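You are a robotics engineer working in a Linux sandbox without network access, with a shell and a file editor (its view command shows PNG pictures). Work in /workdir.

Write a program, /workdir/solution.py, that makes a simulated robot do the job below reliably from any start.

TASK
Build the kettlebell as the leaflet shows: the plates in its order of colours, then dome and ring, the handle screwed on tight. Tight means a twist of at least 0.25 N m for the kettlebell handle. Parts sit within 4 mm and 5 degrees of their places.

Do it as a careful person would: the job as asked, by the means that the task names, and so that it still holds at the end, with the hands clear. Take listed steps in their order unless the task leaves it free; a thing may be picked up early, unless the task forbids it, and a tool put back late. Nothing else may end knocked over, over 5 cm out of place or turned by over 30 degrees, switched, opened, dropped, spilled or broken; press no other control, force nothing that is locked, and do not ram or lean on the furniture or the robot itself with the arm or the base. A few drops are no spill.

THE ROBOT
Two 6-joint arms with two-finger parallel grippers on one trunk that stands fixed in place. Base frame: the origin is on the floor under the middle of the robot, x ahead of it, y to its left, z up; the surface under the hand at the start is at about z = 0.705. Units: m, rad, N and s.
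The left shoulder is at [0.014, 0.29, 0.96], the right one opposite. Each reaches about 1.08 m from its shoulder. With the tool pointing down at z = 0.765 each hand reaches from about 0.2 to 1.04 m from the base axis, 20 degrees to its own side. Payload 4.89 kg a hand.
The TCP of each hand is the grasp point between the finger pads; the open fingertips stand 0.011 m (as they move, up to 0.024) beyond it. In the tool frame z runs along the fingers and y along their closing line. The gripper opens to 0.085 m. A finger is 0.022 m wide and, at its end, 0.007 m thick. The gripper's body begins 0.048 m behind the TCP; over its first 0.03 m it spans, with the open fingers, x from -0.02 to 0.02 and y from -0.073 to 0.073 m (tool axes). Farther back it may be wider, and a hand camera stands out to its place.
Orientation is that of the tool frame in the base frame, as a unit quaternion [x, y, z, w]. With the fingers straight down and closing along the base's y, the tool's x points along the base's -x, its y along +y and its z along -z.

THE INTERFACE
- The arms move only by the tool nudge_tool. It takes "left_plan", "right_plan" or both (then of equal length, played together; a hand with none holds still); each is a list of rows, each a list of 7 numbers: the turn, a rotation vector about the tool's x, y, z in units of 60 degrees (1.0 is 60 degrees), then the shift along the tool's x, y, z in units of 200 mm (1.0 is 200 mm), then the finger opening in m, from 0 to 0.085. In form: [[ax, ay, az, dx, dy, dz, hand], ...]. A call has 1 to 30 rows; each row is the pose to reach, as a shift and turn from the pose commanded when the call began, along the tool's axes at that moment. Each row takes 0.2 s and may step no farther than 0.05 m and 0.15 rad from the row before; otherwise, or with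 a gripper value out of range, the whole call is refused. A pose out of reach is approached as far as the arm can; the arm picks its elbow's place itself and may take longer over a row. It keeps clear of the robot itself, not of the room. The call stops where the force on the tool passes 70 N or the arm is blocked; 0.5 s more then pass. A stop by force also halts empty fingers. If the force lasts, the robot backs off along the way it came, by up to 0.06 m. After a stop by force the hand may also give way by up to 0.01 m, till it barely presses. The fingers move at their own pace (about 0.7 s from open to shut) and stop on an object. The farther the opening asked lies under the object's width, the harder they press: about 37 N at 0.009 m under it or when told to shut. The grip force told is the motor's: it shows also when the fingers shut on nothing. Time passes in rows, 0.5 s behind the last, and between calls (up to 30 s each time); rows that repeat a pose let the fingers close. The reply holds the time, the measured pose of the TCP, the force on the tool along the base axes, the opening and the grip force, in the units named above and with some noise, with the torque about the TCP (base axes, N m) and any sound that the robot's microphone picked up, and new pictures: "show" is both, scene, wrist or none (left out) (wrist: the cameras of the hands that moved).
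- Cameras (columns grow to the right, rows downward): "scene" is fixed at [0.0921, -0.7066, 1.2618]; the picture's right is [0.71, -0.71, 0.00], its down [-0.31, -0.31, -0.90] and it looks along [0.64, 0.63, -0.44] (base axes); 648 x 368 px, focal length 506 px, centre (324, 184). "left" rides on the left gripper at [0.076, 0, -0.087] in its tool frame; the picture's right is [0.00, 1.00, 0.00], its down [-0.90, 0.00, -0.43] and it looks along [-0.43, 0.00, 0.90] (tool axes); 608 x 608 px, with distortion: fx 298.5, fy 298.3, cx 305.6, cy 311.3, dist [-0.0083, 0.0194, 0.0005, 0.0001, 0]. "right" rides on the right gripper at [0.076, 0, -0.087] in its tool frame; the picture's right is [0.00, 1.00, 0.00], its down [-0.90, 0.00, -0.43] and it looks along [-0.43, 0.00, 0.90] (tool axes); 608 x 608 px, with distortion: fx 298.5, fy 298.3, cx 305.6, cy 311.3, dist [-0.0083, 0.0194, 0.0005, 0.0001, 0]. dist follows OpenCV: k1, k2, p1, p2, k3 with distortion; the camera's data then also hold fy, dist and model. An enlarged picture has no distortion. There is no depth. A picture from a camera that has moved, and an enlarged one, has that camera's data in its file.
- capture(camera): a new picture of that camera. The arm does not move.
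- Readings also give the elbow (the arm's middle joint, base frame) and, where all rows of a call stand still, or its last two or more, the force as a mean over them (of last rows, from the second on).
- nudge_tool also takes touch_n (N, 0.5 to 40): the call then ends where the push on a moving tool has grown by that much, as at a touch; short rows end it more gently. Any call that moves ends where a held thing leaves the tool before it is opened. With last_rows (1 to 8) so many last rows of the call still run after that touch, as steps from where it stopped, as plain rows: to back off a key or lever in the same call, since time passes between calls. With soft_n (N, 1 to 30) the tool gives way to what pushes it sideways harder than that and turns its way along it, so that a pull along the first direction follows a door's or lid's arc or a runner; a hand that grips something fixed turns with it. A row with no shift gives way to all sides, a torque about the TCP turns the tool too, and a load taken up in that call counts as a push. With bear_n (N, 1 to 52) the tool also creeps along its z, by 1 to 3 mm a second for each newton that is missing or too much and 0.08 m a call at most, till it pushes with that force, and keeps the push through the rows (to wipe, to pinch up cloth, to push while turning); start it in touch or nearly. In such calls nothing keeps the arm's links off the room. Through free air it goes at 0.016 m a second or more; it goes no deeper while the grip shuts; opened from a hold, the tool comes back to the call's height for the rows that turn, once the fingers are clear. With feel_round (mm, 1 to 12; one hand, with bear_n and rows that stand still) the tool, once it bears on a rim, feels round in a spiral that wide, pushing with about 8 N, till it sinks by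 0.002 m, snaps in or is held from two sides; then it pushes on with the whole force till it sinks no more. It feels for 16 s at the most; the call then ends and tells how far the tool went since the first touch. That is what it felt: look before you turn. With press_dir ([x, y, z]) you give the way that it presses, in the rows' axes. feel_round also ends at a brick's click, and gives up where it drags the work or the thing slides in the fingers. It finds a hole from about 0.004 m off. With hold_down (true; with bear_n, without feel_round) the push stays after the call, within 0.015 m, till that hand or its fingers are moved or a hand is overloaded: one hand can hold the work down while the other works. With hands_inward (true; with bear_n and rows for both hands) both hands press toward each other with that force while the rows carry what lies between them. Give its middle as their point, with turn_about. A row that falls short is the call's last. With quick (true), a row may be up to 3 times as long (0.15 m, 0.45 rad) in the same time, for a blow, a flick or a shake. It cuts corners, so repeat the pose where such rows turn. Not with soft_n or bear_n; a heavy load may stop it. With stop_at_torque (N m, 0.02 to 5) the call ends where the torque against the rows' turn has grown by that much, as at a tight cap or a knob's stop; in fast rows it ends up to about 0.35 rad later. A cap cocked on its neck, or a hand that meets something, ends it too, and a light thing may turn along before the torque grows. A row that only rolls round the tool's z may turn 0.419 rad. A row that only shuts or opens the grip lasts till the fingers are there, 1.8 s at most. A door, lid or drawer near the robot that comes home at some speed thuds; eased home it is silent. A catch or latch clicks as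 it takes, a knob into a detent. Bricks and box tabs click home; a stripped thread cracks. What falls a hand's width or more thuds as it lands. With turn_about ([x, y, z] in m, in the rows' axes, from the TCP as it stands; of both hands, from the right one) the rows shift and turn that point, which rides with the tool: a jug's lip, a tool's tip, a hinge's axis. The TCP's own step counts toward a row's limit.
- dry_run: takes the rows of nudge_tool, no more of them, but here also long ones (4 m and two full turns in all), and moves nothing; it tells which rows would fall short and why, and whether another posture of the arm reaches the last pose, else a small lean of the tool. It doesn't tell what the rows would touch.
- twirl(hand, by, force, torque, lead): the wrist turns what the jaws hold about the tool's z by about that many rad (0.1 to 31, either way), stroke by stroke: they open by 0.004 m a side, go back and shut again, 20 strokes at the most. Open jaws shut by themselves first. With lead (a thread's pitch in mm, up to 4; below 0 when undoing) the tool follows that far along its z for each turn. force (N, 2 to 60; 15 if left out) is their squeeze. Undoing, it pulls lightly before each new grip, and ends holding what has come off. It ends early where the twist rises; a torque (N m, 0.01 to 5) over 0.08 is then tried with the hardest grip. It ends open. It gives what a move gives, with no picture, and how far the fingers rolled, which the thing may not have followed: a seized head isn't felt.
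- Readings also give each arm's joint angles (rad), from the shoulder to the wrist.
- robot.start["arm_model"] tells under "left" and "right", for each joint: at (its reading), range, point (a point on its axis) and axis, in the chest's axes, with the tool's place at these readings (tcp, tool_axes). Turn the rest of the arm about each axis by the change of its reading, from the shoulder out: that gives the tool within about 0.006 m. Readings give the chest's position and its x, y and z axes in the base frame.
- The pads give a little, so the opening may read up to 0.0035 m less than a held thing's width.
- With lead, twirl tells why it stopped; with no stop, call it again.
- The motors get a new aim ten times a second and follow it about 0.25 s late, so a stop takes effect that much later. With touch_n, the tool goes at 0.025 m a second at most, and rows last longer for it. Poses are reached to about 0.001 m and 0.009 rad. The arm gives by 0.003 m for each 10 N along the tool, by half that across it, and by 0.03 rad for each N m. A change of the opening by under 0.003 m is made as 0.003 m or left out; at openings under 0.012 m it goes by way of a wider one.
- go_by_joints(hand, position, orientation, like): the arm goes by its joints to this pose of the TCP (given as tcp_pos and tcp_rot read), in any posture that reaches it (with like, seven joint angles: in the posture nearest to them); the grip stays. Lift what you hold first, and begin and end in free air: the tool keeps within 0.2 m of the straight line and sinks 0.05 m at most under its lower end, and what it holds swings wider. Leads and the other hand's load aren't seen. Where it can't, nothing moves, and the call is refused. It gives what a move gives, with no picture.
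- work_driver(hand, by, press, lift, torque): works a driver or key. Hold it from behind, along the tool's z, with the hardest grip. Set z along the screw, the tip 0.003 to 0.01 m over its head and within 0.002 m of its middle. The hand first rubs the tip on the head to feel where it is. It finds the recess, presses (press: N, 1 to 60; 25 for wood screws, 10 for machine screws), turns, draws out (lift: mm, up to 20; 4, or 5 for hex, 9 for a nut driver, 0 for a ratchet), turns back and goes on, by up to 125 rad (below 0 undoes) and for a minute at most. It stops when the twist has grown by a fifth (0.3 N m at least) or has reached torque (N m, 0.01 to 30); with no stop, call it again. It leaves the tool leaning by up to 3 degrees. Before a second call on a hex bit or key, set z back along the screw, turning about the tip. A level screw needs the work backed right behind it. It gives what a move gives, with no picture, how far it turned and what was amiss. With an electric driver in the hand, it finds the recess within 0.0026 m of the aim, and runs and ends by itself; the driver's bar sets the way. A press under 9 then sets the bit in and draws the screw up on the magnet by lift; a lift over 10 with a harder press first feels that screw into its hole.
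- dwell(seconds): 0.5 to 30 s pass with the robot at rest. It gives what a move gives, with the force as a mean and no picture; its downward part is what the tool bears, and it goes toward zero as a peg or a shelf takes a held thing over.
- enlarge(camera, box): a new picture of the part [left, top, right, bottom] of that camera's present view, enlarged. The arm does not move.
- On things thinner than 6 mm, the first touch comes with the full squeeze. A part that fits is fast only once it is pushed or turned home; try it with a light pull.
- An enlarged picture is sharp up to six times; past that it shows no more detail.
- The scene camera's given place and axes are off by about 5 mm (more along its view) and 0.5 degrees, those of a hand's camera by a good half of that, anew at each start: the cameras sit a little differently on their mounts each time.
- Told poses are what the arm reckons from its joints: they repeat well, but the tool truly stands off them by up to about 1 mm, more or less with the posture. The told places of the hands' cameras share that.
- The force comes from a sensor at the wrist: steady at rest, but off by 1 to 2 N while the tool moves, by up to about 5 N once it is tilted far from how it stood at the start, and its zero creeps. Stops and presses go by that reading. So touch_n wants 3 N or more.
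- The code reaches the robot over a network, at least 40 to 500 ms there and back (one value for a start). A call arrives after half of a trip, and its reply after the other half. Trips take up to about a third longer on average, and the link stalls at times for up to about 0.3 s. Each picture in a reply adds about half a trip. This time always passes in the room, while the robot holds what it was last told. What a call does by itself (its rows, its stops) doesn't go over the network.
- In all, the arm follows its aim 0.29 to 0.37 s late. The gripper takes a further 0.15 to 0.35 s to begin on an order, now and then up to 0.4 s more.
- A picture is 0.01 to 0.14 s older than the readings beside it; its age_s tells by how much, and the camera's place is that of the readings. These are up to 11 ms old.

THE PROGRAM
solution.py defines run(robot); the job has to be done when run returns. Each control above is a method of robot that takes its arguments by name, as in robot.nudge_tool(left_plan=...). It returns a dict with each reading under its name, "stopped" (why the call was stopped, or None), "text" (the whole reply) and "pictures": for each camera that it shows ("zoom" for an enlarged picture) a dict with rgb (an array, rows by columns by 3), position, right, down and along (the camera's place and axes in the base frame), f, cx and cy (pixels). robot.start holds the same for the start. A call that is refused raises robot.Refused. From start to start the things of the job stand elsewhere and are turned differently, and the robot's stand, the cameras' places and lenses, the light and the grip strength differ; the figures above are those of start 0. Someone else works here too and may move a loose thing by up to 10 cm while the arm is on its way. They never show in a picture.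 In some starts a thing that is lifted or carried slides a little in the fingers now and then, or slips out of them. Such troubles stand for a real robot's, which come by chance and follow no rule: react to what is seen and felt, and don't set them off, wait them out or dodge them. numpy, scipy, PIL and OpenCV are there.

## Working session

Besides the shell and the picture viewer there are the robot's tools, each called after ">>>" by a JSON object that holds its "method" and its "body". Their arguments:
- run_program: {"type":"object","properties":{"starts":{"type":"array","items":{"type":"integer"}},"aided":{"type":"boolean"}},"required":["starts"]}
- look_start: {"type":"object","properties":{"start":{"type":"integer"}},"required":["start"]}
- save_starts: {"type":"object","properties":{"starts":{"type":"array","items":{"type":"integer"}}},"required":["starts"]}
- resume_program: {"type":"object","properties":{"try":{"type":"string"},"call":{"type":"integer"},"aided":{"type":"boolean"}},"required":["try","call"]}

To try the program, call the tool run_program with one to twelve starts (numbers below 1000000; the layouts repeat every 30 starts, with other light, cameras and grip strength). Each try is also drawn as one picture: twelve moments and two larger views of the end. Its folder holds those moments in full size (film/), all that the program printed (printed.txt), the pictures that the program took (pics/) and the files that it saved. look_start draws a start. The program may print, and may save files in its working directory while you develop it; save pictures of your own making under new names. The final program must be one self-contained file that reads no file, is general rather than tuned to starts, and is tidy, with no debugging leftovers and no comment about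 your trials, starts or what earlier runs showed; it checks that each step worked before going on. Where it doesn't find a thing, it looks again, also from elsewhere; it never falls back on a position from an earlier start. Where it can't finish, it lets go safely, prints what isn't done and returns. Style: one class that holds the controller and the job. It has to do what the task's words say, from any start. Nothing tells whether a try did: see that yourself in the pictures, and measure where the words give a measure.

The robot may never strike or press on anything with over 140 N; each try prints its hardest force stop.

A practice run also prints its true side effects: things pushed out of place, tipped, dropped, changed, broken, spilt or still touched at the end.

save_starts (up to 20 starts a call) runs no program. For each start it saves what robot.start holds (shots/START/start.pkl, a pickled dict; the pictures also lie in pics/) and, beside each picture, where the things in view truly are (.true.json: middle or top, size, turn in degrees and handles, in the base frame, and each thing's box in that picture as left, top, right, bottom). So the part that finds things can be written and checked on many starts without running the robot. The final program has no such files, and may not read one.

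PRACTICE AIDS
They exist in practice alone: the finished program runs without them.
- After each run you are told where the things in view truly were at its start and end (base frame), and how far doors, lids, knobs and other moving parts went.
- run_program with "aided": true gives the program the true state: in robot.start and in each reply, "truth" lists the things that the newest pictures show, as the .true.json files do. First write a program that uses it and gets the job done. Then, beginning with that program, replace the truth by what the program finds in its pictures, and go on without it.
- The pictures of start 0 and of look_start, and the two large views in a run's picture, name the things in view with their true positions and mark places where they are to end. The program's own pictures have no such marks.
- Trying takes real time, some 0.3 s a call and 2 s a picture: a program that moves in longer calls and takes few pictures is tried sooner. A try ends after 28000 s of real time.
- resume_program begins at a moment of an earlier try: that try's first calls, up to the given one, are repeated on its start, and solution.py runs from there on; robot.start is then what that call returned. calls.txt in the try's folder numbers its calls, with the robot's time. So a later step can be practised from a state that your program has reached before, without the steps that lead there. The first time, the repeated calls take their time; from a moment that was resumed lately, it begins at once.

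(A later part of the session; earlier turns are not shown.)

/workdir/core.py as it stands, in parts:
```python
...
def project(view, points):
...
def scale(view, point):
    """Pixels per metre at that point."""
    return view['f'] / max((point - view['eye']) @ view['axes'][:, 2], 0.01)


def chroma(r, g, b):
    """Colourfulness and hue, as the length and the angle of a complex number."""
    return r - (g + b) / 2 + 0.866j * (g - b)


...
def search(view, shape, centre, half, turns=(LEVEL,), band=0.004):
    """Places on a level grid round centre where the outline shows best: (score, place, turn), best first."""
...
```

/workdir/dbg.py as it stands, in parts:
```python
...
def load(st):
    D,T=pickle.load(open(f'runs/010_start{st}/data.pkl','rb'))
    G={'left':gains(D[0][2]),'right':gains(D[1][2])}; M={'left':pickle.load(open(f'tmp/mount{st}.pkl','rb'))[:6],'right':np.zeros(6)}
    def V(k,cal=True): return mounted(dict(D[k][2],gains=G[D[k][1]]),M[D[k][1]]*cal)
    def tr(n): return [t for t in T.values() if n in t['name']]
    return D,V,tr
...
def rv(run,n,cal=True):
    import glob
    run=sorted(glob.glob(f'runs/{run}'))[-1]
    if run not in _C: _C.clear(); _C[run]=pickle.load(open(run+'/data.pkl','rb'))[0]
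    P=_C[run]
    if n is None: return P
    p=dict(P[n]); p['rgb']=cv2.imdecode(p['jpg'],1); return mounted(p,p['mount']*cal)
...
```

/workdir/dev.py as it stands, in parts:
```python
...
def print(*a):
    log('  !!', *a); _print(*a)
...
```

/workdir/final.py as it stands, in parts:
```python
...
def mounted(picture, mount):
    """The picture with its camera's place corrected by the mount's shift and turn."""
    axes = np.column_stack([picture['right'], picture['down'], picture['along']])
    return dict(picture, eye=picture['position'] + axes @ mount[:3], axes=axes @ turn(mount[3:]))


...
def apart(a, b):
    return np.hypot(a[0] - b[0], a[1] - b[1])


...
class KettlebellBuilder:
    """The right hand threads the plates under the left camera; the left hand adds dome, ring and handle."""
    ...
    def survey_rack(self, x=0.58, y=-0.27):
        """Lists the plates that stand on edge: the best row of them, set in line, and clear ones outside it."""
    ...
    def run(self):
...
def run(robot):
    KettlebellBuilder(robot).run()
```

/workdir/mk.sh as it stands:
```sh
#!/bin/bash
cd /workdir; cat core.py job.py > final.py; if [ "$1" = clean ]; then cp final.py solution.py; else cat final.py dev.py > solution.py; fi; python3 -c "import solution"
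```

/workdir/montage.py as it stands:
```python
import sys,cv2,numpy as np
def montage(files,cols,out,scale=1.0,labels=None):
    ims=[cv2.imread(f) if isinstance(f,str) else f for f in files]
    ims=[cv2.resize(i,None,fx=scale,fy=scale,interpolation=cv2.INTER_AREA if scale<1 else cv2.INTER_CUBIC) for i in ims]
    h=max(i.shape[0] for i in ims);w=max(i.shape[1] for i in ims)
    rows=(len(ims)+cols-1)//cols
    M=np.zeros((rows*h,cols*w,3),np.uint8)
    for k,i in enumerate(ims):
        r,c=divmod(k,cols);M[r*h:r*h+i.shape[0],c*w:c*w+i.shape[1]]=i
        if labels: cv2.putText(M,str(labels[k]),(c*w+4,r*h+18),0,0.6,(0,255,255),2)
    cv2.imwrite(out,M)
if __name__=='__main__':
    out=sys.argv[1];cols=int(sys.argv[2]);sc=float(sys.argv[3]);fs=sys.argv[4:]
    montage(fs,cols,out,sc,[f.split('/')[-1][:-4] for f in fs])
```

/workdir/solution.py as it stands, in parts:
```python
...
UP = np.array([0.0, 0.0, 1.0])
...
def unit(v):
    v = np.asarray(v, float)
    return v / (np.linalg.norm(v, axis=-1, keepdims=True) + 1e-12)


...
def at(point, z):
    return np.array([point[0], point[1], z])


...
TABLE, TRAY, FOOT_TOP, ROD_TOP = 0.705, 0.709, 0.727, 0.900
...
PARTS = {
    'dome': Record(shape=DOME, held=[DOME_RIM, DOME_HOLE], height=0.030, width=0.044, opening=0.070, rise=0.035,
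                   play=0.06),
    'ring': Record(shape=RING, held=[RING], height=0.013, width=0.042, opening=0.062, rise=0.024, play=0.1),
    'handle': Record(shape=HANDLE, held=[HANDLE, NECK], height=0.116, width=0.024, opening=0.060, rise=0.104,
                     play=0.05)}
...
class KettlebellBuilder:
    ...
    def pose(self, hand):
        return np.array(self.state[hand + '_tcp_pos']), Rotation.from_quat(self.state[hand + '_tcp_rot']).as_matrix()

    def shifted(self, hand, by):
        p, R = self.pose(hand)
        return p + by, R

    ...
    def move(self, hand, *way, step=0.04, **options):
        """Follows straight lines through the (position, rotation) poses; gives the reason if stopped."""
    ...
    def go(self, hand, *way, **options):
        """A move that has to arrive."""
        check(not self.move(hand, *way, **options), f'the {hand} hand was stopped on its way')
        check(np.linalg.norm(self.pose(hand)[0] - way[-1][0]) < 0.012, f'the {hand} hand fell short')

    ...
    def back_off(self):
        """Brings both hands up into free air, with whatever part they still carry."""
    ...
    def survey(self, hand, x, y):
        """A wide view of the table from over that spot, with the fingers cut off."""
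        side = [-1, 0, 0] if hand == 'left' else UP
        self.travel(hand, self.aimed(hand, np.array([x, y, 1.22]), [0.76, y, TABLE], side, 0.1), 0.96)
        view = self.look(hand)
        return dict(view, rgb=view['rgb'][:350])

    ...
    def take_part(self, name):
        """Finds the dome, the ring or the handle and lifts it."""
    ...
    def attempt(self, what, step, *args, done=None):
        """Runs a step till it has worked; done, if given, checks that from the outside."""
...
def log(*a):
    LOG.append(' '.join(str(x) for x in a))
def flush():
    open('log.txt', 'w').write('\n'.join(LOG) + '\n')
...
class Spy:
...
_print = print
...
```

```bash
cd /workdir && cat > rack.py <<'E'
import sys,glob,pickle,numpy as np,cv2
from multiprocessing import Pool
cv2.setNumThreads(1)
from final import *
def one(run):
    P,CK=pickle.load(open(run+'/data.pkl','rb')); out=[]
    k=[k for k,p in P.items() if p['where'].startswith('survey<survey_rack<set_up')][-1]; p=dict(P[k]); raw=cv2.imdecode(p['jpg'],1)
    im=raw[:350].reshape(-1,3).astype(float); wood=im[(im[:,0]>im[:,2]*1.3)&(im[:,0]>im[:,1])]; G=np.percentile(wood[:,1],75)
    for lev in map(float,sys.argv[1:]):
        g=float(lev/G) if lev else 1.; p['rgb']=np.clip(raw*g,0,255).astype(np.uint8)[:350]; v=mounted(p,p['mount'])
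        b=KettlebellBuilder.__new__(KettlebellBuilder); b.survey=lambda *a:v; b.survey_rack()
        r=sorted(b.rack,key=lambda p:-p.centre[1]); s=''.join(p.colour[0] for p in r)
        gaps=np.array([apart(a.centre,c.centre) for a,c in zip(r,r[1:])])
        if s!='byrgybg' or abs(gaps-.039).max()>.008: out.append(f'{run[5:]}#{k} lev{lev:.0f} '+' '.join(f'{p.colour[0]}({p.centre[0]:.2f},{p.centre[1]:.3f},{p.merit:.1f})' for p in r))
    return out
if __name__=='__main__':
    runs=[r[:-9] for r in sorted(glob.glob('runs/*/data.pkl')) if 16<=int(r[5:8])]
    with Pool(2) as pool: print('\n'.join(sum(pool.map(one,runs),[])))
E
export OMP_NUM_THREADS=1 OPENBLAS_NUM_THREADS=1; python3 rack.py 0 220 240
```

```text
016_start25#36 lev0 b(0.85,-0.161,1.2) y(0.85,-0.190,1.0) r(0.85,-0.236,1.6) g(0.85,-0.276,1.5) y(0.85,-0.316,1.9) b(0.85,-0.355,1.4) g(0.85,-0.392,1.2)
016_start25#36 lev220 r(0.85,-0.115,0.7) b(0.85,-0.161,1.2) y(0.85,-0.191,1.0) r(0.85,-0.235,1.6) g(0.85,-0.276,1.5) y(0.85,-0.316,1.9) b(0.85,-0.355,1.4) g(0.85,-0.392,1.2)
016_start25#36 lev240 b(0.85,-0.161,1.1) y(0.85,-0.190,1.0) r(0.85,-0.235,1.6) g(0.85,-0.276,1.4) y(0.85,-0.316,1.8) b(0.85,-0.355,1.5) g(0.85,-0.392,1.2)
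017_start0#36 lev220 r(0.75,-0.215,0.8) b(0.75,-0.257,1.2) y(0.75,-0.297,1.5) r(0.75,-0.335,1.6) g(0.75,-0.374,1.1) y(0.75,-0.412,1.2) b(0.75,-0.453,1.3)
017_start0#36 lev240 y(0.75,-0.215,0.9) y(0.75,-0.297,1.4) r(0.75,-0.335,1.6) g(0.75,-0.374,1.1) b(0.75,-0.453,1.2) g(0.75,-0.489,0.9)
017_start10#28 lev240 y(0.67,-0.214,0.8) b(0.67,-0.259,1.3) y(0.68,-0.298,1.6) r(0.68,-0.336,1.4) g(0.68,-0.374,1.1) y(0.68,-0.413,1.0) b(0.68,-0.452,1.4) g(0.69,-0.488,1.1)
017_start14#28 lev240 y(0.70,-0.159,0.8) b(0.70,-0.208,1.2) y(0.70,-0.244,1.6) r(0.70,-0.288,1.5) g(0.70,-0.327,1.6) y(0.70,-0.366,1.5) b(0.70,-0.405,1.4) g(0.70,-0.442,1.2) r(0.70,-0.515,0.9)
017_start16#36 lev0 b(0.85,-0.160,1.2) r(0.85,-0.234,1.7) g(0.85,-0.276,1.7) y(0.85,-0.315,1.8) b(0.85,-0.354,1.4) g(0.85,-0.390,1.1)
017_start16#36 lev220 b(0.85,-0.160,1.1) r(0.85,-0.233,1.5) g(0.85,-0.276,1.4) y(0.85,-0.314,1.7) b(0.85,-0.354,1.4) g(0.85,-0.390,1.1)
017_start16#36 lev240 b(0.85,-0.160,1.0) r(0.85,-0.237,1.3) g(0.85,-0.276,1.4) y(0.85,-0.314,1.6) b(0.85,-0.354,1.3) g(0.85,-0.389,1.1) r(0.85,-0.443,0.7)
017_start22#47 lev220 b(0.82,-0.112,1.3) y(0.83,-0.146,1.4) r(0.85,-0.187,1.4) g(0.86,-0.226,1.6) y(0.87,-0.262,1.6) b(0.88,-0.300,1.4)
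017_start22#47 lev240 b(0.82,-0.112,1.3) y(0.83,-0.146,1.4) r(0.85,-0.187,1.3) g(0.86,-0.226,1.6) y(0.87,-0.262,1.6) b(0.88,-0.300,1.4)
017_start6#28 lev220 b(0.66,-0.061,1.2) y(0.66,-0.097,1.0) r(0.67,-0.136,1.3) g(0.67,-0.175,1.3) y(0.68,-0.211,1.6) b(0.68,-0.251,1.3) g(0.69,-0.293,1.8) r(0.69,-0.329,0.7)
017_start7#36 lev0 b(0.84,-0.164,1.0) y(0.84,-0.194,1.2) r(0.84,-0.237,1.7) g(0.84,-0.278,1.7) y(0.85,-0.316,1.7) b(0.85,-0.355,1.3) g(0.85,-0.390,1.1)
017_start7#36 lev220 r(0.83,-0.117,0.7) b(0.83,-0.164,0.9) y(0.83,-0.198,1.1) r(0.83,-0.237,1.5) g(0.83,-0.278,1.4) y(0.84,-0.316,1.5) b(0.84,-0.355,1.3) g(0.84,-0.391,1.1)
017_start8#28 lev220 b(0.74,-0.060,1.2) y(0.73,-0.095,1.0) r(0.73,-0.134,1.2) g(0.72,-0.174,1.4) y(0.72,-0.199,1.2) b(0.72,-0.249,1.5) g(0.71,-0.290,1.6)
017_start8#28 lev240 b(0.74,-0.060,1.2) y(0.73,-0.095,1.0) r(0.73,-0.134,1.2) g(0.72,-0.174,1.4) y(0.72,-0.199,1.2) b(0.72,-0.249,1.5) g(0.71,-0.291,1.6)
017_start9#28 lev220 y(0.80,-0.107,0.8) b(0.80,-0.161,1.1) r(0.80,-0.235,1.7) g(0.80,-0.277,1.3) y(0.80,-0.317,1.7) b(0.80,-0.356,1.3) g(0.80,-0.391,1.2)
017_start9#28 lev240 y(0.80,-0.104,0.9) b(0.80,-0.161,1.0) r(0.80,-0.235,1.6) g(0.80,-0.277,1.3) y(0.80,-0.317,1.7) b(0.80,-0.356,1.3) g(0.80,-0.392,1.1)
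019_start133#28 lev220 y(0.67,-0.103,0.8) b(0.68,-0.161,1.1) y(0.69,-0.196,1.2) r(0.69,-0.235,1.6) g(0.69,-0.276,1.7) y(0.70,-0.315,1.7) b(0.70,-0.353,1.5) g(0.71,-0.389,1.2)
019_start19#46 lev220 r(0.75,-0.215,0.9) b(0.75,-0.257,1.4) y(0.75,-0.298,1.6) r(0.75,-0.336,1.6) g(0.75,-0.374,1.4) y(0.75,-0.413,1.3) b(0.75,-0.452,1.4) g(0.75,-0.488,1.1)
019_start19#46 lev240 y(0.75,-0.213,0.8) b(0.75,-0.257,1.3) y(0.75,-0.298,1.7) r(0.75,-0.336,1.6) g(0.75,-0.375,1.4) y(0.75,-0.413,1.3) b(0.75,-0.452,1.4) g(0.75,-0.488,1.1)
019_start20#36 lev220 y(0.80,-0.105,0.8) b(0.80,-0.159,1.3) y(0.80,-0.195,1.1) r(0.80,-0.234,1.6) g(0.80,-0.276,1.5) y(0.80,-0.315,1.9) b(0.80,-0.353,1.5) g(0.80,-0.390,1.2)
019_start20#36 lev240 y(0.80,-0.101,0.8) b(0.80,-0.159,1.3) y(0.80,-0.195,1.1) r(0.80,-0.234,1.6) g(0.80,-0.276,1.5) y(0.80,-0.315,1.9) b(0.80,-0.353,1.5) g(0.80,-0.390,1.2)
019_start268#36 lev0 b(0.80,-0.159,1.2) r(0.80,-0.232,1.5) g(0.80,-0.275,1.5) y(0.80,-0.314,1.8) b(0.80,-0.353,1.4) g(0.80,-0.389,1.2)
019_start268#36 lev220 y(0.80,-0.108,0.9) b(0.80,-0.159,1.2) r(0.80,-0.232,1.6) g(0.80,-0.274,1.3) y(0.80,-0.314,1.7) b(0.80,-0.353,1.5) g(0.80,-0.389,1.2)
019_start268#36 lev240 b(0.80,-0.159,1.1) r(0.80,-0.232,1.6) g(0.80,-0.275,1.2) y(0.80,-0.314,1.7) b(0.80,-0.353,1.5) g(0.80,-0.389,1.2)
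019_start28#36 lev220 y(0.80,-0.107,0.9) b(0.80,-0.160,1.2) y(0.80,-0.196,1.1) r(0.80,-0.234,1.6) g(0.80,-0.275,1.6) y(0.80,-0.315,1.8) b(0.80,-0.354,1.5) g(0.80,-0.390,1.2)
019_start28#36 lev240 y(0.80,-0.109,1.0) b(0.80,-0.160,1.2) y(0.80,-0.196,1.1) r(0.80,-0.234,1.6) g(0.80,-0.274,1.4) y(0.80,-0.315,1.8) b(0.80,-0.354,1.5) g(0.80,-0.390,1.2)
019_start512#38 lev0 b(0.70,-0.062,1.3) y(0.70,-0.097,1.0) r(0.70,-0.133,1.1) g(0.70,-0.176,1.4) y(0.70,-0.203,1.2) b(0.70,-0.253,1.7) g(0.70,-0.294,1.9)
019_start512#38 lev220 b(0.70,-0.062,1.3) y(0.70,-0.097,1.0) r(0.70,-0.137,1.3) g(0.70,-0.176,1.4) y(0.70,-0.203,1.2) b(0.70,-0.253,1.6) g(0.70,-0.294,1.9)
019_start512#38 lev240 b(0.70,-0.061,1.3) y(0.70,-0.097,1.0) r(0.70,-0.132,1.1) g(0.70,-0.176,1.3) y(0.70,-0.203,1.2) b(0.70,-0.253,1.5) g(0.70,-0.294,1.8)
019_start895#36 lev220 b(0.85,-0.158,1.1) r(0.85,-0.232,1.6) g(0.85,-0.275,1.5) y(0.85,-0.314,1.7) b(0.85,-0.353,1.5) g(0.85,-0.390,1.2)
019_start895#36 lev240 b(0.85,-0.158,0.9) r(0.85,-0.232,1.5) g(0.85,-0.275,1.4) y(0.85,-0.314,1.8) b(0.85,-0.353,1.5) g(0.85,-0.390,1.2)
```

```bash
cd /workdir && python3 - <<'E'
import json
T=json.load(open('shots/512/pics/000_left.true.json'))
T=T if isinstance(T,list) else list(T.values())[0]
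for t in T:
    if any(k in t['name'] for k in('handle','dome','ring')): print(t)
E
cat > exp_drop.py <<'E'

# ---- experiment: where do released parts land
def run(robot):
    spy = Spy(robot)
    try:
        spy.b = b = KettlebellBuilder(spy)
        rng = np.random.default_rng(int(abs(robot.start['left_tcp_pos'][1]) * 1e4 + robot.start['pictures']['left']['rgb'][:50].sum()))
        b.attempt('turn', b.turn_right_hand_forward); b.attempt('foot', b.set_up)
        def state(name):
            b.back_off(); b.survey('left', 0.58, 0.2)
            t = [t for t in spy.truth if t['name'].endswith(name)]
            return t[0] if t else None
        for name in ('ring', 'dome', 'handle'):
            for n in range(3):
                try:
                    b.take_part(name)
                except Exception as e:
                    _print(name, 'not taken:', e); b.back_off(); break
                p, R = b.pose('left'); part = PARTS[name]; u = rng.random()
                if u < 0.35:
                    h = rng.uniform(0.05, 0.13); b.go('left', (at(b.taken_at['left'][0], TRAY + part.rise + h), R)); goal = b.shifted('left', 0.1 * UP)
                else:
                    z = ROD_TOP + 0.022 + part.rise; h = z - part.rise - TRAY; q = p + (at(b.rod, z) - p) * rng.uniform(0, 0.35)
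                    b.go('left', (at(p, z), R), (at(q, z), R)); goal = (at(q, z) + 0.1 * unit(at(b.rod - q, 0)), R)
                q = b.pose('left')[0]; b.opening['left'] = part.opening
                b.move('left', goal, step=0.025)
                t = state(name)
                _print(name, f'from h={h:.2f} at', q[:2], '->', t and (t['centre'], t.get('tilt'), t['yaw']))
                if not t or t.get('tilt', 0) > 20 and name != 'ring': break
        log(spy.truth)
    except Exception:
        t = traceback.format_exc(); log(t); _print(t[-500:])
    finally:
        flush(); pickle.dump((spy.pics, CK), open('data.pkl', 'wb'))
E
./mk.sh && cat exp_drop.py >> solution.py
```

```text
Traceback (most recent call last):
  File "<stdin>", line 4, in <module>
TypeError: 'float' object is not iterable
```

>>> {"method": "run_program", "body": {"starts": [0,1,6,11,13,26], "aided": true}}

```text
start 0: the program ran to its end; ended at 383 s after 148 calls; force stops 0; side effects: none; picture: runs/024_start0/film.png
truly, at the start (base frame, m): kettlebell foot middle [0.759, -0.113, 0.802], turned -74.0 degrees; weight plate middle [0.752, -0.258, 0.778], turned -90.0 degrees; weight plate middle [0.752, -0.297, 0.764], turned -90.0 degrees; weight plate middle [0.752, -0.336, 0.781], turned -90.0 degrees; weight plate middle [0.752, -0.375, 0.772], turned -90.0 degrees; weight plate middle [0.752, -0.414, 0.764], turned -90.0 degrees; weight plate middle [0.752, -0.453, 0.778], turned -90.0 degrees; weight plate middle [0.752, -0.492, 0.772], turned -90.0 degrees; kettlebell dome middle [0.718, 0.283, 0.724], turned -78.0 degrees; lock ring middle [0.718, 0.135, 0.715], turned -78.0 degrees; kettlebell handle middle [0.805, 0.184, 0.767], turned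 -78.0 degrees; plate tray middle [0.752, -0.375, 0.725], turned -90.0 degrees; handle tray middle [0.758, 0.215, 0.716], turned -78.0 degrees
truly, at the end (base frame, m): kettlebell foot middle [0.721, -0.074, 0.802], turned -74.0 degrees; weight plate middle [0.752, -0.258, 0.778], turned -90.0 degrees; weight plate middle [0.752, -0.297, 0.764], turned -90.0 degrees; weight plate middle [0.752, -0.336, 0.781], turned -90.0 degrees; weight plate middle [0.752, -0.375, 0.772], turned -90.0 degrees; weight plate middle [0.752, -0.414, 0.764], turned -90.0 degrees; weight plate middle [0.752, -0.453, 0.778], turned -90.0 degrees; weight plate middle [0.752, -0.492, 0.772], turned -90.0 degrees; kettlebell dome middle [0.717, 0.172, 0.733], turned -72.0 degrees; lock ring middle [0.717, 0.131, 0.716], turned -80.0 degrees; kettlebell handle middle [0.893, 0.036, 0.723], turned -117.0 degrees; plate tray middle [0.752, -0.375, 0.725], turned -90.0 degrees
ring from h=0.13 at [0.7179 0.1349] -> ([0.718, 0.135, 0.715], 0, -72.0)
ring from h=0.13 at [0.7192 0.1342] -> ([0.719, 0.134, 0.715], 0, -75.0)
ring from h=0.09 at [0.7191 0.1333] -> ([0.72, 0.135, 0.715], 0, -76.0)
dome from h=0.21 at [0.718  0.1844] -> ([0.719, 0.172, 0.733], 12, -73.0)
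dome not taken: the dome was not found
handle from h=0.08 at [0.8045 0.1856] -> ([0.804, 0.184, 0.767], 0, -76.0)
handle from h=0.21 at [0.7776 0.1014] -> ([0.893, 0.036, 0.723], 98, -117.0)

start 1: the program ran to its end; ended at 233 s after 84 calls; force stops 0; side effects: none; picture: runs/024_start1/film.png
truly, at the start (base frame, m): kettlebell foot middle [0.791, 0.108, 0.802], turned -106.0 degrees; weight plate middle [0.802, -0.058, 0.778], turned -90.0 degrees; weight plate middle [0.802, -0.097, 0.764], turned -90.0 degrees; weight plate middle [0.802, -0.136, 0.781], turned -90.0 degrees; weight plate middle [0.802, -0.175, 0.772], turned -90.0 degrees; weight plate middle [0.802, -0.214, 0.764], turned -90.0 degrees; weight plate middle [0.802, -0.253, 0.778], turned -90.0 degrees; weight plate middle [0.802, -0.292, 0.772], turned -90.0 degrees; kettlebell dome middle [0.763, 0.469, 0.724], turned -99.0 degrees; lock ring middle [0.71, 0.331, 0.715], turned -99.0 degrees; kettlebell handle middle [0.808, 0.345, 0.767], turned -99.0 degrees; handle tray middle [0.775, 0.391, 0.716], turned -99.0 degrees
truly, at the end (base frame, m): kettlebell foot middle [0.845, 0.175, 0.802], turned -105.0 degrees; weight plate middle [0.802, -0.058, 0.778], turned -90.0 degrees; weight plate middle [0.802, -0.097, 0.764], turned -90.0 degrees; weight plate middle [0.802, -0.136, 0.781], turned -90.0 degrees; weight plate middle [0.802, -0.175, 0.772], turned -90.0 degrees; weight plate middle [0.802, -0.214, 0.764], turned -90.0 degrees; weight plate middle [0.802, -0.253, 0.778], turned -90.0 degrees; weight plate middle [0.802, -0.292, 0.772], turned -90.0 degrees; kettlebell dome middle [0.763, 0.469, 0.724], turned -99.0 degrees; lock ring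 middle [0.712, 0.147, 0.711], turned 86.0 degrees; kettlebell handle middle [0.808, 0.345, 0.767], turned -99.0 degrees; handle tray middle [0.775, 0.391, 0.716], turned -99.0 degrees; plate tray middle [0.802, -0.175, 0.725], turned -90.0 degrees
ring from h=0.21 at [0.7169 0.3142] -> ([0.723, 0.291, 0.715], 0, -101.0)
ring from h=0.21 at [0.7255 0.2848] -> ([0.712, 0.147, 0.711], 180, 86.0)
ring not taken: the left hand was stopped on its way
dome not taken: the right hand fell short
handle not taken: the right hand fell short

start 6: the program ran to its end; ended at 293 s after 120 calls; force stops 0; side effects: kb handle was dropped, not set down; kb dome was dropped, not set down; picture: runs/024_start6/film.png
truly, at the start (base frame, m): kettlebell foot middle [0.718, 0.089, 0.802], turned -96.0 degrees; weight plate middle [0.657, -0.059, 0.778], turned -82.0 degrees; weight plate middle [0.663, -0.098, 0.764], turned -82.0 degrees; weight plate middle [0.668, -0.136, 0.781], turned -82.0 degrees; weight plate middle [0.673, -0.175, 0.772], turned -82.0 degrees; weight plate middle [0.678, -0.213, 0.764], turned -82.0 degrees; weight plate middle [0.683, -0.252, 0.778], turned -82.0 degrees; weight plate middle [0.689, -0.291, 0.772], turned -82.0 degrees; kettlebell dome middle [0.723, 0.489, 0.724], turned -103.0 degrees; lock ring middle [0.662, 0.354, 0.715], turned -103.0 degrees; kettlebell handle middle [0.761, 0.362, 0.767], turned -103.0 degrees; plate tray middle [0.673, -0.175, 0.725], turned -82.0 degrees; handle tray middle [0.731, 0.41, 0.716], turned -103.0 degrees
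truly, at the end (base frame, m): kettlebell foot middle [0.799, 0.11, 0.802], turned -96.0 degrees; weight plate middle [0.657, -0.059, 0.778], turned -82.0 degrees; weight plate middle [0.663, -0.098, 0.764], turned -82.0 degrees; weight plate middle [0.668, -0.136, 0.781], turned -82.0 degrees; weight plate middle [0.673, -0.175, 0.772], turned -82.0 degrees; weight plate middle [0.678, -0.213, 0.764], turned -82.0 degrees; weight plate middle [0.683, -0.252, 0.778], turned -82.0 degrees; weight plate middle [0.689, -0.291, 0.772], turned -82.0 degrees; kettlebell dome middle [0.707, 0.449, 0.724], turned 155.0 degrees; lock ring middle [0.674, 0.185, 0.711], turned 89.0 degrees; kettlebell handle middle [0.657, 0.368, 0.738], turned -86.0 degrees; plate tray middle [0.673, -0.175, 0.725], turned -82.0 degrees
truly, parts that move: coffee mill crank turns from 0 (shut) to 360 (open) degrees: 0 at the start, 0 to 0 on the way, 0 at the end; coffee mill drawer slides from 0 (shut) to 75 (open) mm: 0 at the start, 0 to 0 on the way, 0 at the end
ring from h=0.21 at [0.6755 0.2836] -> ([0.674, 0.185, 0.711], 180, 89.0)
ring not taken: the ring is not where it was seen
dome from h=0.08 at [0.723  0.4883] -> ([0.724, 0.489, 0.724], 0, -103.0)
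dome from h=0.11 at [0.7235 0.4887] -> ([0.724, 0.489, 0.724], 0, -102.0)
dome from h=0.21 at [0.7306 0.4583] -> ([0.706, 0.448, 0.724], 180, 161.0)
handle from h=0.21 at [0.762  0.3436] -> ([0.657, 0.368, 0.738], 98, -86.0)

start 11: the program ran to its end; ended at 241 s after 104 calls; force stops 0; side effects: none; picture: runs/024_start11/film.png
truly, at the start (base frame, m): kettlebell foot middle [0.736, 0.063, 0.802], turned -88.0 degrees; weight plate middle [0.766, -0.108, 0.778], turned -92.0 degrees; weight plate middle [0.764, -0.147, 0.764], turned -92.0 degrees; weight plate middle [0.763, -0.186, 0.781], turned -92.0 degrees; weight plate middle [0.762, -0.225, 0.772], turned -92.0 degrees; weight plate middle [0.76, -0.264, 0.764], turned -92.0 degrees; weight plate middle [0.759, -0.303, 0.778], turned -92.0 degrees; weight plate middle [0.758, -0.342, 0.772], turned -92.0 degrees; kettlebell dome middle [0.76, 0.388, 0.724], turned -101.0 degrees; lock ring middle [0.702, 0.252, 0.715], turned -101.0 degrees; kettlebell handle middle [0.801, 0.263, 0.767], turned -101.0 degrees; handle tray middle [0.77, 0.31, 0.716], turned -101.0 degrees; plate tray middle [0.762, -0.225, 0.725], turned -92.0 degrees; coffee mill crank middle [0.89, -0.637, 0.903], turned to 0.0 degrees (shut 0.0, open 360.0); coffee mill middle [0.89, -0.57, 0.788], turned -90.0 degrees; coffee mill drawer middle [0.868, -0.57, 0.737], slid to 0.0 (shut 0.0, open 0.075)
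truly, at the end (base frame, m): 
truly, parts that move: coffee mill crank turns from 0 (shut) to 360 (open) degrees: 0 at the start, 0 to 0 on the way, 0 at the end; coffee mill drawer slides from 0 (shut) to 75 (open) mm: 0 at the start, 0 to 0 on the way, 0 at the end
ring from h=0.09 at [0.7023 0.252 ] -> ([0.702, 0.252, 0.715], 0, -99.0)
ring from h=0.10 at [0.7008 0.2521] -> ([0.703, 0.253, 0.715], 0, -101.0)
ring from h=0.21 at [0.7099 0.2039] -> ([0.742, 0.212, 0.715], 180, 173.0)
dome from h=0.21 at [0.754 0.322] -> None
handle from h=0.21 at [0.7803 0.1997] -> None

start 13: the program ran to its end; ended at 166 s after 72 calls; force stops 0; side effects: none; picture: runs/024_start13/film.png
truly, at the start (base frame, m): kettlebell foot middle [0.683, -0.002, 0.802], turned -102.0 degrees; weight plate middle [0.681, -0.159, 0.778], turned -84.0 degrees; weight plate middle [0.685, -0.198, 0.764], turned -84.0 degrees; weight plate middle [0.689, -0.237, 0.781], turned -84.0 degrees; weight plate middle [0.694, -0.276, 0.772], turned -84.0 degrees; weight plate middle [0.698, -0.315, 0.764], turned -84.0 degrees; weight plate middle [0.702, -0.353, 0.778], turned -84.0 degrees; weight plate middle [0.707, -0.392, 0.772], turned -84.0 degrees; kettlebell dome middle [0.635, 0.353, 0.724], turned -83.0 degrees; lock ring middle [0.622, 0.206, 0.715], turned -83.0 degrees; kettlebell handle middle [0.712, 0.247, 0.767], turned -83.0 degrees; handle tray middle [0.668, 0.282, 0.716], turned -83.0 degrees; plate tray middle [0.694, -0.276, 0.725], turned -84.0 degrees; kettlebell leaflet middle [1.049, 0.329, 0.838], turned -84.0 degrees
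truly, at the end (base frame, m): 
ring from h=0.21 at [0.6282 0.1848] -> None
dome from h=0.21 at [0.6466 0.2644] -> None
handle from h=0.10 at [0.7131 0.2478] -> None

start 26: the program ran to its end; ended at 246 s after 96 calls; force stops 0; side effects: none; picture: runs/024_start26/film.png
truly, at the start (base frame, m): kettlebell foot middle [0.712, -0.034, 0.802], turned -78.0 degrees; weight plate middle [0.702, -0.208, 0.778], turned -90.0 degrees; weight plate middle [0.702, -0.247, 0.764], turned -90.0 degrees; weight plate middle [0.702, -0.286, 0.781], turned -90.0 degrees; weight plate middle [0.702, -0.325, 0.772], turned -90.0 degrees; weight plate middle [0.702, -0.364, 0.764], turned -90.0 degrees; weight plate middle [0.702, -0.403, 0.778], turned -90.0 degrees; weight plate middle [0.702, -0.442, 0.772], turned -90.0 degrees; kettlebell dome middle [0.67, 0.339, 0.724], turned -68.0 degrees; lock ring middle [0.697, 0.194, 0.715], turned -68.0 degrees; kettlebell handle middle [0.774, 0.258, 0.767], turned -68.0 degrees; handle tray middle [0.721, 0.279, 0.716], turned -68.0 degrees
truly, at the end (base frame, m): 
ring from h=0.21 at [0.6979 0.1793] -> ([0.702, 0.153, 0.715], 0, -68.0)
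ring from h=0.21 at [0.7041 0.0962] -> None
dome from h=0.21 at [0.67   0.3214] -> None
handle from h=0.21 at [0.7644 0.2152] -> None
```

```bash
cd /workdir; sed -n '/==== set_up/,$p' runs/024_start1/log.txt | grep -E '^#|!!|====' | grep -E 'TRUTH|>>|!!|make_room|====' | cut -c1-330 | head -40; echo; grep -E '^#' runs/024_start13/log.txt | sed -n '28,48p' | cut -c1-260
```

```text
==== set_up() after call 2; rod None mounts [0. 0. 0. 0. 0. 0.] [0. 0. 0. 0. 0. 0.]
#4 capture right survey<survey_rack<set_up TRUTH foot[0.791, 0.108, 0.802] y-106 t0; plate0.139[0.802, -0.058, 0.778] y-90 t90; plate0.111[0.802, -0.097, 0.764] y-90 t90; plate0.145[0.802, -0.136, 0.781] y-90 t90; plate0.127[0.802, -0.175, 0.772] y-90 t90; plate0.111[0.802, -0.214, 0.764] y-90 t90; plate0.139[0.802, -0.253, 0.77
#11 enlarge left set_up TRUTH tray[0.802, -0.175, 0.725] y-90 t0
#38 [103] l  p [0.7501 0.2191 0.946 ] F [-0.3  0.3  0.3] M [-0.06 -0.03  0.01] op 0.062 q6 0.447 >> heard: thud
#41 capture left survey TRUTH ring[0.723, 0.291, 0.715] y-101 t0
#54 [138] l  p [0.7589 0.1918 0.946 ] F [0.2 0.3 0.1] M [-0.05  0.04  0.01] op 0.0628 q6 -0.213 >> heard: thud
#57 capture left survey TRUTH ring[0.712, 0.147, 0.711] y86 t180
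#71 [189] l ease<grip_part<take_part p [0.7134 0.1466 0.7446] F [-0.8 -0.1  1.2] M [ 0.02 -0.01  0.01] op 0.0628 q6 1.253 >> stopped in row 6 (left hand): the force on the tool changed by as much as was asked; the commanded pose now lies on the row's line, as far along as the tool got
#73 [200] r travel<make_room<take_part p [0.6199 0.1086 0.9295] F [ 0.   1.2 -4.2] M [ 0.   -0.55 -0.25] op 0.0404 q6 0.169 
#74 capture right make_room<take_part 
#75 [210] r ease<make_room<take_part p [0.7901 0.1086 0.7896] F [-0.4  1.4 -4.5] M [-0.01 -0.62 -0.29] op 0.0404 q6 0.129 
#76 [212] r set_fingers<grasp<make_room<take_part p [0.7901 0.1087 0.7897] F [-0.4  2.1 -4.6] M [-0.09 -0.57 -0.32] op 0.0112 q6 0.127 
#77 [218] r make_room<take_part p [0.843  0.1757 0.7973] F [ -0.1   1.3 -18.2] M [ 0.   -0.6  -0.28] op 0.0112 q6 0.126 >> right hand out of reach, approached as far as the arm can: row 21 (row 21: joint 3 at its end (1 is at the shoulder); short by 0.007 m and 0.0 rad)
#81 [226] r back_off p [0.7775 0.1737 0.9134] F [  8.7   0.4 -22.3] M [ 0.23 -1.22 -0.14] op 0.0252 q6 0.133 >> right hand out of reach, approached as far as the arm can: row 10 (row 10: the arm would meet the other arm; short by 0.016 m and 0.0 rad)
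#82 [229] r travel<make_room<take_part p [0.7778 0.1734 0.9132] F [  8.4   0.1 -21.5] M [ 0.27 -1.16 -0.11] op 0.04 q6 0.134 >> right hand out of reach, approached as far as the arm can: row 1 (row 1: the arm would meet the other arm; short by 0.037 m and 0.0 rad)

#28 capture left survey<survey_parts<take_part 
#29 [79] l travel<grip_part<take_part p [0.6207 0.2057 0.9597] F [-0.1  0.2 -0.5] M [-0.03  0.    0.  ] op 0.0623 q6 -0.204 
#30 [80] l grip_part<take_part p [0.6202 0.2063 0.8808] F [ 0.  -0.2  0. ] M [0.04 0.02 0.  ] op 0.0623 q6 -0.204 
#31 [84] l ease<grip_part<take_part p [0.6201 0.2053 0.8087] F [ 0.5  0.1 -0.1] M [-0.01  0.09  0.  ] op 0.0623 q6 -0.216 
#32 capture left grip_part<take_part 
#33 [88] l ease<grip_part<take_part p [0.6217 0.2067 0.7326] F [-0.3 -0.3 -0.1] M [ 0.05 -0.03  0.  ] op 0.0623 q6 -0.215 
#34 [90] l set_fingers<grasp<grip_part<take_part p [0.6217 0.2067 0.7326] F [-0.3  0.1 -0.1] M [ 0.01 -0.03  0.  ] op 0.042 q6 -0.215 
#35 [92] l take_part p [0.6217 0.2068 0.7728] F [-0.2 -0.4 -0.8] M [ 0.06 -0.03 -0.01] op 0.042 q6 -0.215 
#36 [93] l take_part p [0.6224 0.2066 0.8644] F [-0.4 -0.3 -1.1] M [ 0.05 -0.04 -0.01] op 0.042 q6 -0.215 
#37 [95] l  p [0.6282 0.1848 0.9454] F [-0.4  0.3 -0.6] M [-0.04 -0.05 -0.01] op 0.042 q6 -0.18 
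#38 [97] l  p [0.657  0.089  0.9457] F [-0.2 -0.1 -0.5] M [ 0.01  0.   -0.01] op 0.0616 q6 -0.044 >> heard: thud
#39 [99] l back_off p [0.6564 0.0893 1.03  ] F [ 0.   0.2 -0.9] M [-0.03  0.01 -0.02] op 0.0616 q6 -0.044 
#40 [101] l travel<survey p [0.6739 0.2004 1.1541] F [-0.4 -0.6 -0.8] M [ 0.09 -0.06  0.  ] op 0.0616 q6 0.145 
#41 capture left survey 
#42 [103] r travel<park_right<take_part p [ 0.5    -0.3003  1.    ] F [ 2.3  4.2 -2.1] M [-0.03 -0.17 -0.62] op 0.0851 q6 -0.016 
#43 [105] l travel<survey<survey_parts<take_part p [0.6736 0.2998 1.1534] F [ 0.1 -0.8 -1. ] M [ 0.11 -0.01  0.02] op 0.0616 q6 -0.019 
#44 capture left survey<survey_parts<take_part 
#45 [112] l travel<grip_part<take_part p [0.6347 0.3542 0.9595] F [-0.2  0.1 -0.7] M [-0.01 -0.02 -0.01] op 0.0709 q6 -0.124 
#46 [113] l grip_part<take_part p [0.6336 0.3545 0.8803] F [ 0.2 -0.2  0.1] M [ 0.03  0.05 -0.01] op 0.0709 q6 -0.124 
#47 [117] l ease<grip_part<take_part p [0.6337 0.3541 0.8087] F [-0.2 -0.1 -0.1] M [ 0.01 -0.01  0.01] op 0.0709 q6 -0.124 
#48 capture left grip_part<take_part 
```

View /workdir/runs/024_start13/film.png

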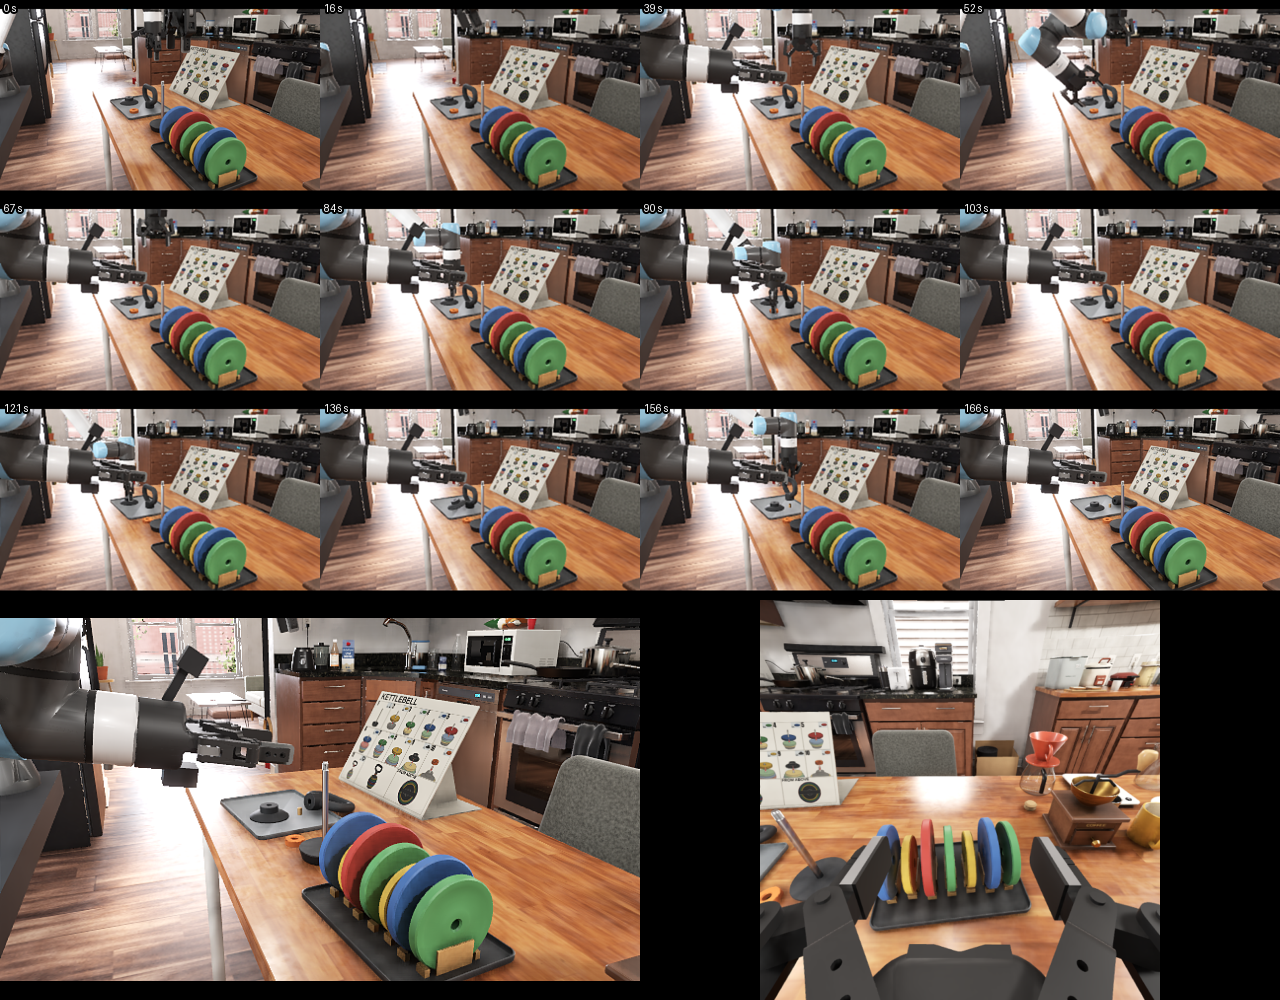

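```bash
cd /workdir && python3 - <<'E'
from dbg import *
ims=[];lab=[]
for st in (0,1,6,11,13,26):
    run=f'024_start{st}'; P=rv(run,None); k=[k for k,p in P.items() if p['hand']=='left' and p['where'].startswith('survey')][-1]
    ims.append(np.ascontiguousarray(rv(run,k)['rgb'][:350,:,::-1])); lab.append(f'{st} #{k}')
montage(ims,3,'tmp/a.png',0.9,lab)
E
grep -A3 -B8 'fit grip_part orange' runs/024_start6/log.txt | tail -14 | cut -c1-170
```

```text
#35 [95] l take_part p [0.6623 0.3526 0.7728] F [ 0.3  0.6 -0.5] M [-0.1   0.04 -0.01] op 0.0421 q6 0.061 
--
     fit spot dark [0.666  0.2859 2.9169] q=0.47
     fit spot dark [0.666  0.2859 2.9168] q=0.48
     fit spot dark [0.9635 0.4472 0.1718] q=0.24
     fit spot dark [0.7693 0.3607 1.5147] q=0.30
#45 [117] l travel<grip_part<take_part p [0.6754 0.1831 0.9596] F [0.  0.  0.2] M [-0.01 -0.01  0.01] op 0.0616 q6 -0.885 
#46 [118] l grip_part<take_part p [0.6754 0.1848 0.8802] F [ 0.1 -0.3  0.3] M [0.02 0.   0.  ] op 0.0616 q6 -0.887 
#47 [122] l ease<grip_part<take_part p [0.6753 0.1841 0.809 ] F [ 0.3  0.  -0.1] M [-0.01  0.03  0.01] op 0.0616 q6 -0.887 
#48 capture left grip_part<take_part 
     fit grip_part orange [ 0.6752  0.1822 -0.0171] q=0.38
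#49 [126] l back_off p [0.6758 0.1837 1.0302] F [ 0.  -0.3 -0.5] M [ 0.05  0.   -0.01] op 0.0621 q6 -0.885 
#50 [131] r travel<make_room<take_part p [0.5484 0.0894 0.9304] F [-0.8  3.7 -1.1] M [-0.08 -0.06 -0.43] op 0.04 q6 0.195 
#51 capture right make_room<take_part 
```

View /workdir/tmp/a.png

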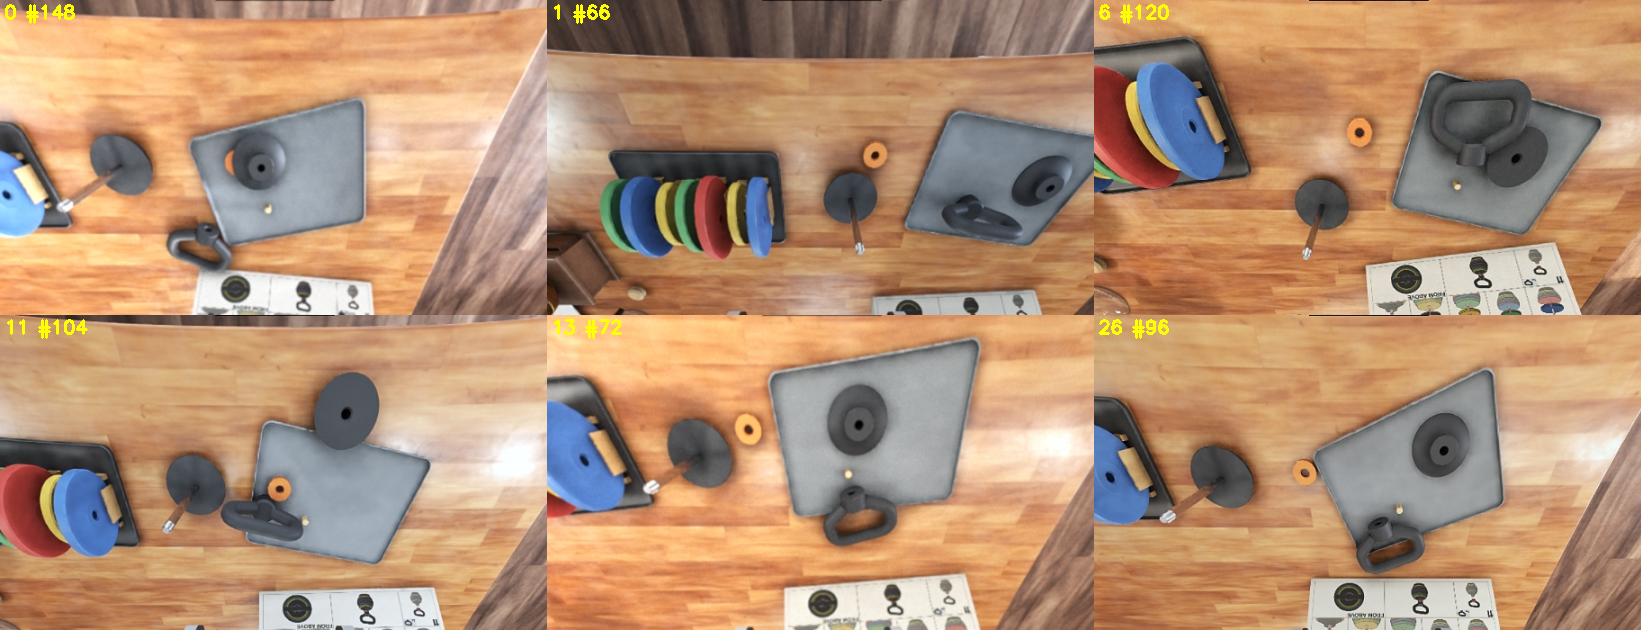

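```bash
cd /workdir && python3 - <<'E'
import glob,re
from dbg import *
from core import chroma
for f in sorted(glob.glob('runs/*/log.txt')):
    L=open(f).read().split('\n'); run=f.split('/')[1]
    if int(run[:3])<12: continue
    S=[l for i,l in enumerate(L) if l.startswith('     search dark') and 'find_stack' in L[i-1]]
    P=[re.search(r'\[(0\.\d+, -?0\.\d+)\]',l).group(1) for l in S]
    if len(set(P))>1: print(run,P)
import final as F
print('ring vs wood saturation / hue')
for r in sorted(glob.glob('runs/019*'))+['runs/017_start16','runs/017_start22','runs/017_start12']:
    run=r.split('/')[1]; P=rv(run,None); L=open(r+'/log.txt').read().split('\n')
    ks=[(int(L[i-1].split()[0][1:]),np.array(re.search(r'\[(.*?)\]',l).group(1).split(),float)) for i,l in enumerate(L) if 'fit grip_part orange' in l]
    if not ks: continue
    k,x=ks[0]; v=rv(run,k); im=v['rgb']*v['gains']; c=chroma(*np.moveaxis(im,2,0))/(im.max(2)+8)
    a=np.linspace(0,6.28,40); pts=at(x,.722)+.015*np.stack([np.cos(a),np.sin(a),0*a],1); uv=project(v,pts).round().astype(int)
    cr=c[uv[:,1],uv[:,0]]; m=(abs(c)>.2)&(abs(np.angle(c)-.5)<.35); m[330:]=False; w=c[m]
    print(run.ljust(13),'ring',np.median(abs(cr)).round(2),np.degrees(np.median(np.angle(cr))).round(),'wood',np.percentile(abs(w),[10,50,90]).round(2),np.degrees(np.percentile(np.angle(w),[10,50,90])).round())
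E
grep -A7 'capture left survey<survey_parts' runs/024_start0/log.txt | grep -B1 -A6 -m40 'search dark' | sed -n '/#8[0-9] \|#9[0-9] /,+7p' | cut -c1-120 | tail -42 | grep -v '^--' | awk 'NR%8<4'
```

```text
017_start22 ['0.836, 0.078', '0.756, 0.102']
019_start19 ['0.752, -0.094', '0.736, -0.074']
019_start512 ['0.684, 0.122', '0.632, 0.106']
ring vs wood saturation / hue
019_start133  ring 0.52 31.0 wood [0.29 0.42 0.47] [21. 28. 31.]
019_start19   ring 0.51 33.0 wood [0.39 0.44 0.51] [23. 28. 32.]
019_start20   ring 0.58 26.0 wood [0.37 0.48 0.52] [23. 26. 30.]
019_start21   ring 0.56 25.0 wood [0.41 0.45 0.52] [22. 26. 29.]
019_start268  ring 0.6 22.0 wood [0.36 0.49 0.53] [20. 24. 27.]
019_start28   ring 0.53 32.0 wood [0.33 0.43 0.49] [24. 30. 34.]
019_start341  ring 0.51 31.0 wood [0.32 0.4  0.47] [26. 31. 35.]
019_start476  ring 0.57 24.0 wood [0.42 0.47 0.52] [23. 26. 29.]
019_start659  ring 0.48 32.0 wood [0.32 0.4  0.46] [25. 30. 35.]
019_start724  ring 0.56 28.0 wood [0.4  0.47 0.53] [23. 27. 32.]
019_start895  ring 0.57 27.0 wood [0.34 0.45 0.51] [24. 27. 31.]
017_start16   ring 0.6 21.0 wood [0.36 0.48 0.53] [19. 23. 25.]
017_start22   ring 0.61 20.0 wood [0.33 0.49 0.53] [18. 22. 25.]
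017_start12   ring 0.53 31.0 wood [0.33 0.42 0.48] [26. 30. 34.]
#84 capture left survey<survey_parts<take_part 
     search dark [(0.76, [0.716, 0.284]), (0.52, [0.832, 0.176])]
     fit spot dark [ 0.7169  0.2841 -0.0076] q=0.79
     fit spot dark [0.7879 0.1155 0.0806] q=0.29
```

```bash
cd /workdir && python3 - <<'E'
from dbg import *
ims=[];lab=[]
def crop(run,k,p,r=0.05):
    v=rv(run,k); u,w=project(v,np.array(p)).astype(int); h=int(r*scale(v,np.array(p)))
    c=v['rgb'][max(w-h,0):w+h,max(u-h,0):u+h,::-1]; ims.append(cv2.resize(c,(300,300),interpolation=cv2.INTER_CUBIC)); lab.append(f'{run[-7:]} #{k}')
crop('024_start6',48,(.674,.185,.712)); crop('024_start6',44,(.674,.185,.712)); crop('024_start1',70,(.712,.147,.712)); crop('024_start1',66,(.712,.147,.712)); crop('019_start895',223,(.8727,.25,.712))
P=rv('024_start0',None); ks=[k for k,p in P.items() if 'survey_parts' in p['where']]; print(ks)
for k in ks[-7:-2]: crop('024_start0',k,(.719,.172,.72),.08)
montage(ims,5,'tmp/a.png',1,lab)
E
awk '/capture left survey<survey_parts/{print; n=0} /search dark|fit spot dark/{if(n++<2)print}' runs/024_start0/log.txt | tail -22 | cut -c1-110
```

```text
[8, 36, 52, 68, 84, 100, 102, 104, 106, 109, 111, 113, 115, 130, 132, 134, 136]
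     fit spot dark [ 0.8314  0.1807 -0.0538] q=0.26
#111 capture left survey<survey_parts<take_part 
     search dark [(0.56, [0.716, -0.072]), (0.45, [0.828, 0.196])]
     fit spot dark [ 0.7193 -0.0729 -0.0019] q=0.35
#113 capture left survey<survey_parts<take_part 
     search dark [(0.58, [0.832, 0.188]), (0.46, [0.796, 0.184])]
     fit spot dark [0.8312 0.1861 0.0955] q=0.34
#115 capture left survey<survey_parts<take_part 
     search dark [(0.58, [0.712, -0.074]), (0.55, [0.832, 0.23])]
     fit spot dark [ 0.7171 -0.0728 -0.0087] q=0.29
#130 capture left survey<survey_parts<take_part 
     search dark [(0.5, [0.832, 0.176]), (0.5, [0.828, 0.2])]
     fit spot dark [0.8292 0.1765 0.0521] q=0.28
#132 capture left survey<survey_parts<take_part TRUTH tray[0.757, 0.215, 0.716] y-78 t0
     search dark [(0.56, [0.716, -0.068]), (0.44, [0.828, 0.196])]
     fit spot dark [ 0.717  -0.073   0.0172] q=0.40
#134 capture left survey<survey_parts<take_part 
     search dark [(0.53, [0.832, 0.188]), (0.46, [0.724, 0.16])]
     fit spot dark [ 0.8294  0.1902 -0.0588] q=0.34
#136 capture left survey<survey_parts<take_part 
     search dark [(0.58, [0.712, -0.074]), (0.54, [0.832, 0.23])]
     fit spot dark [ 0.7162 -0.073  -0.0121] q=0.26
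```

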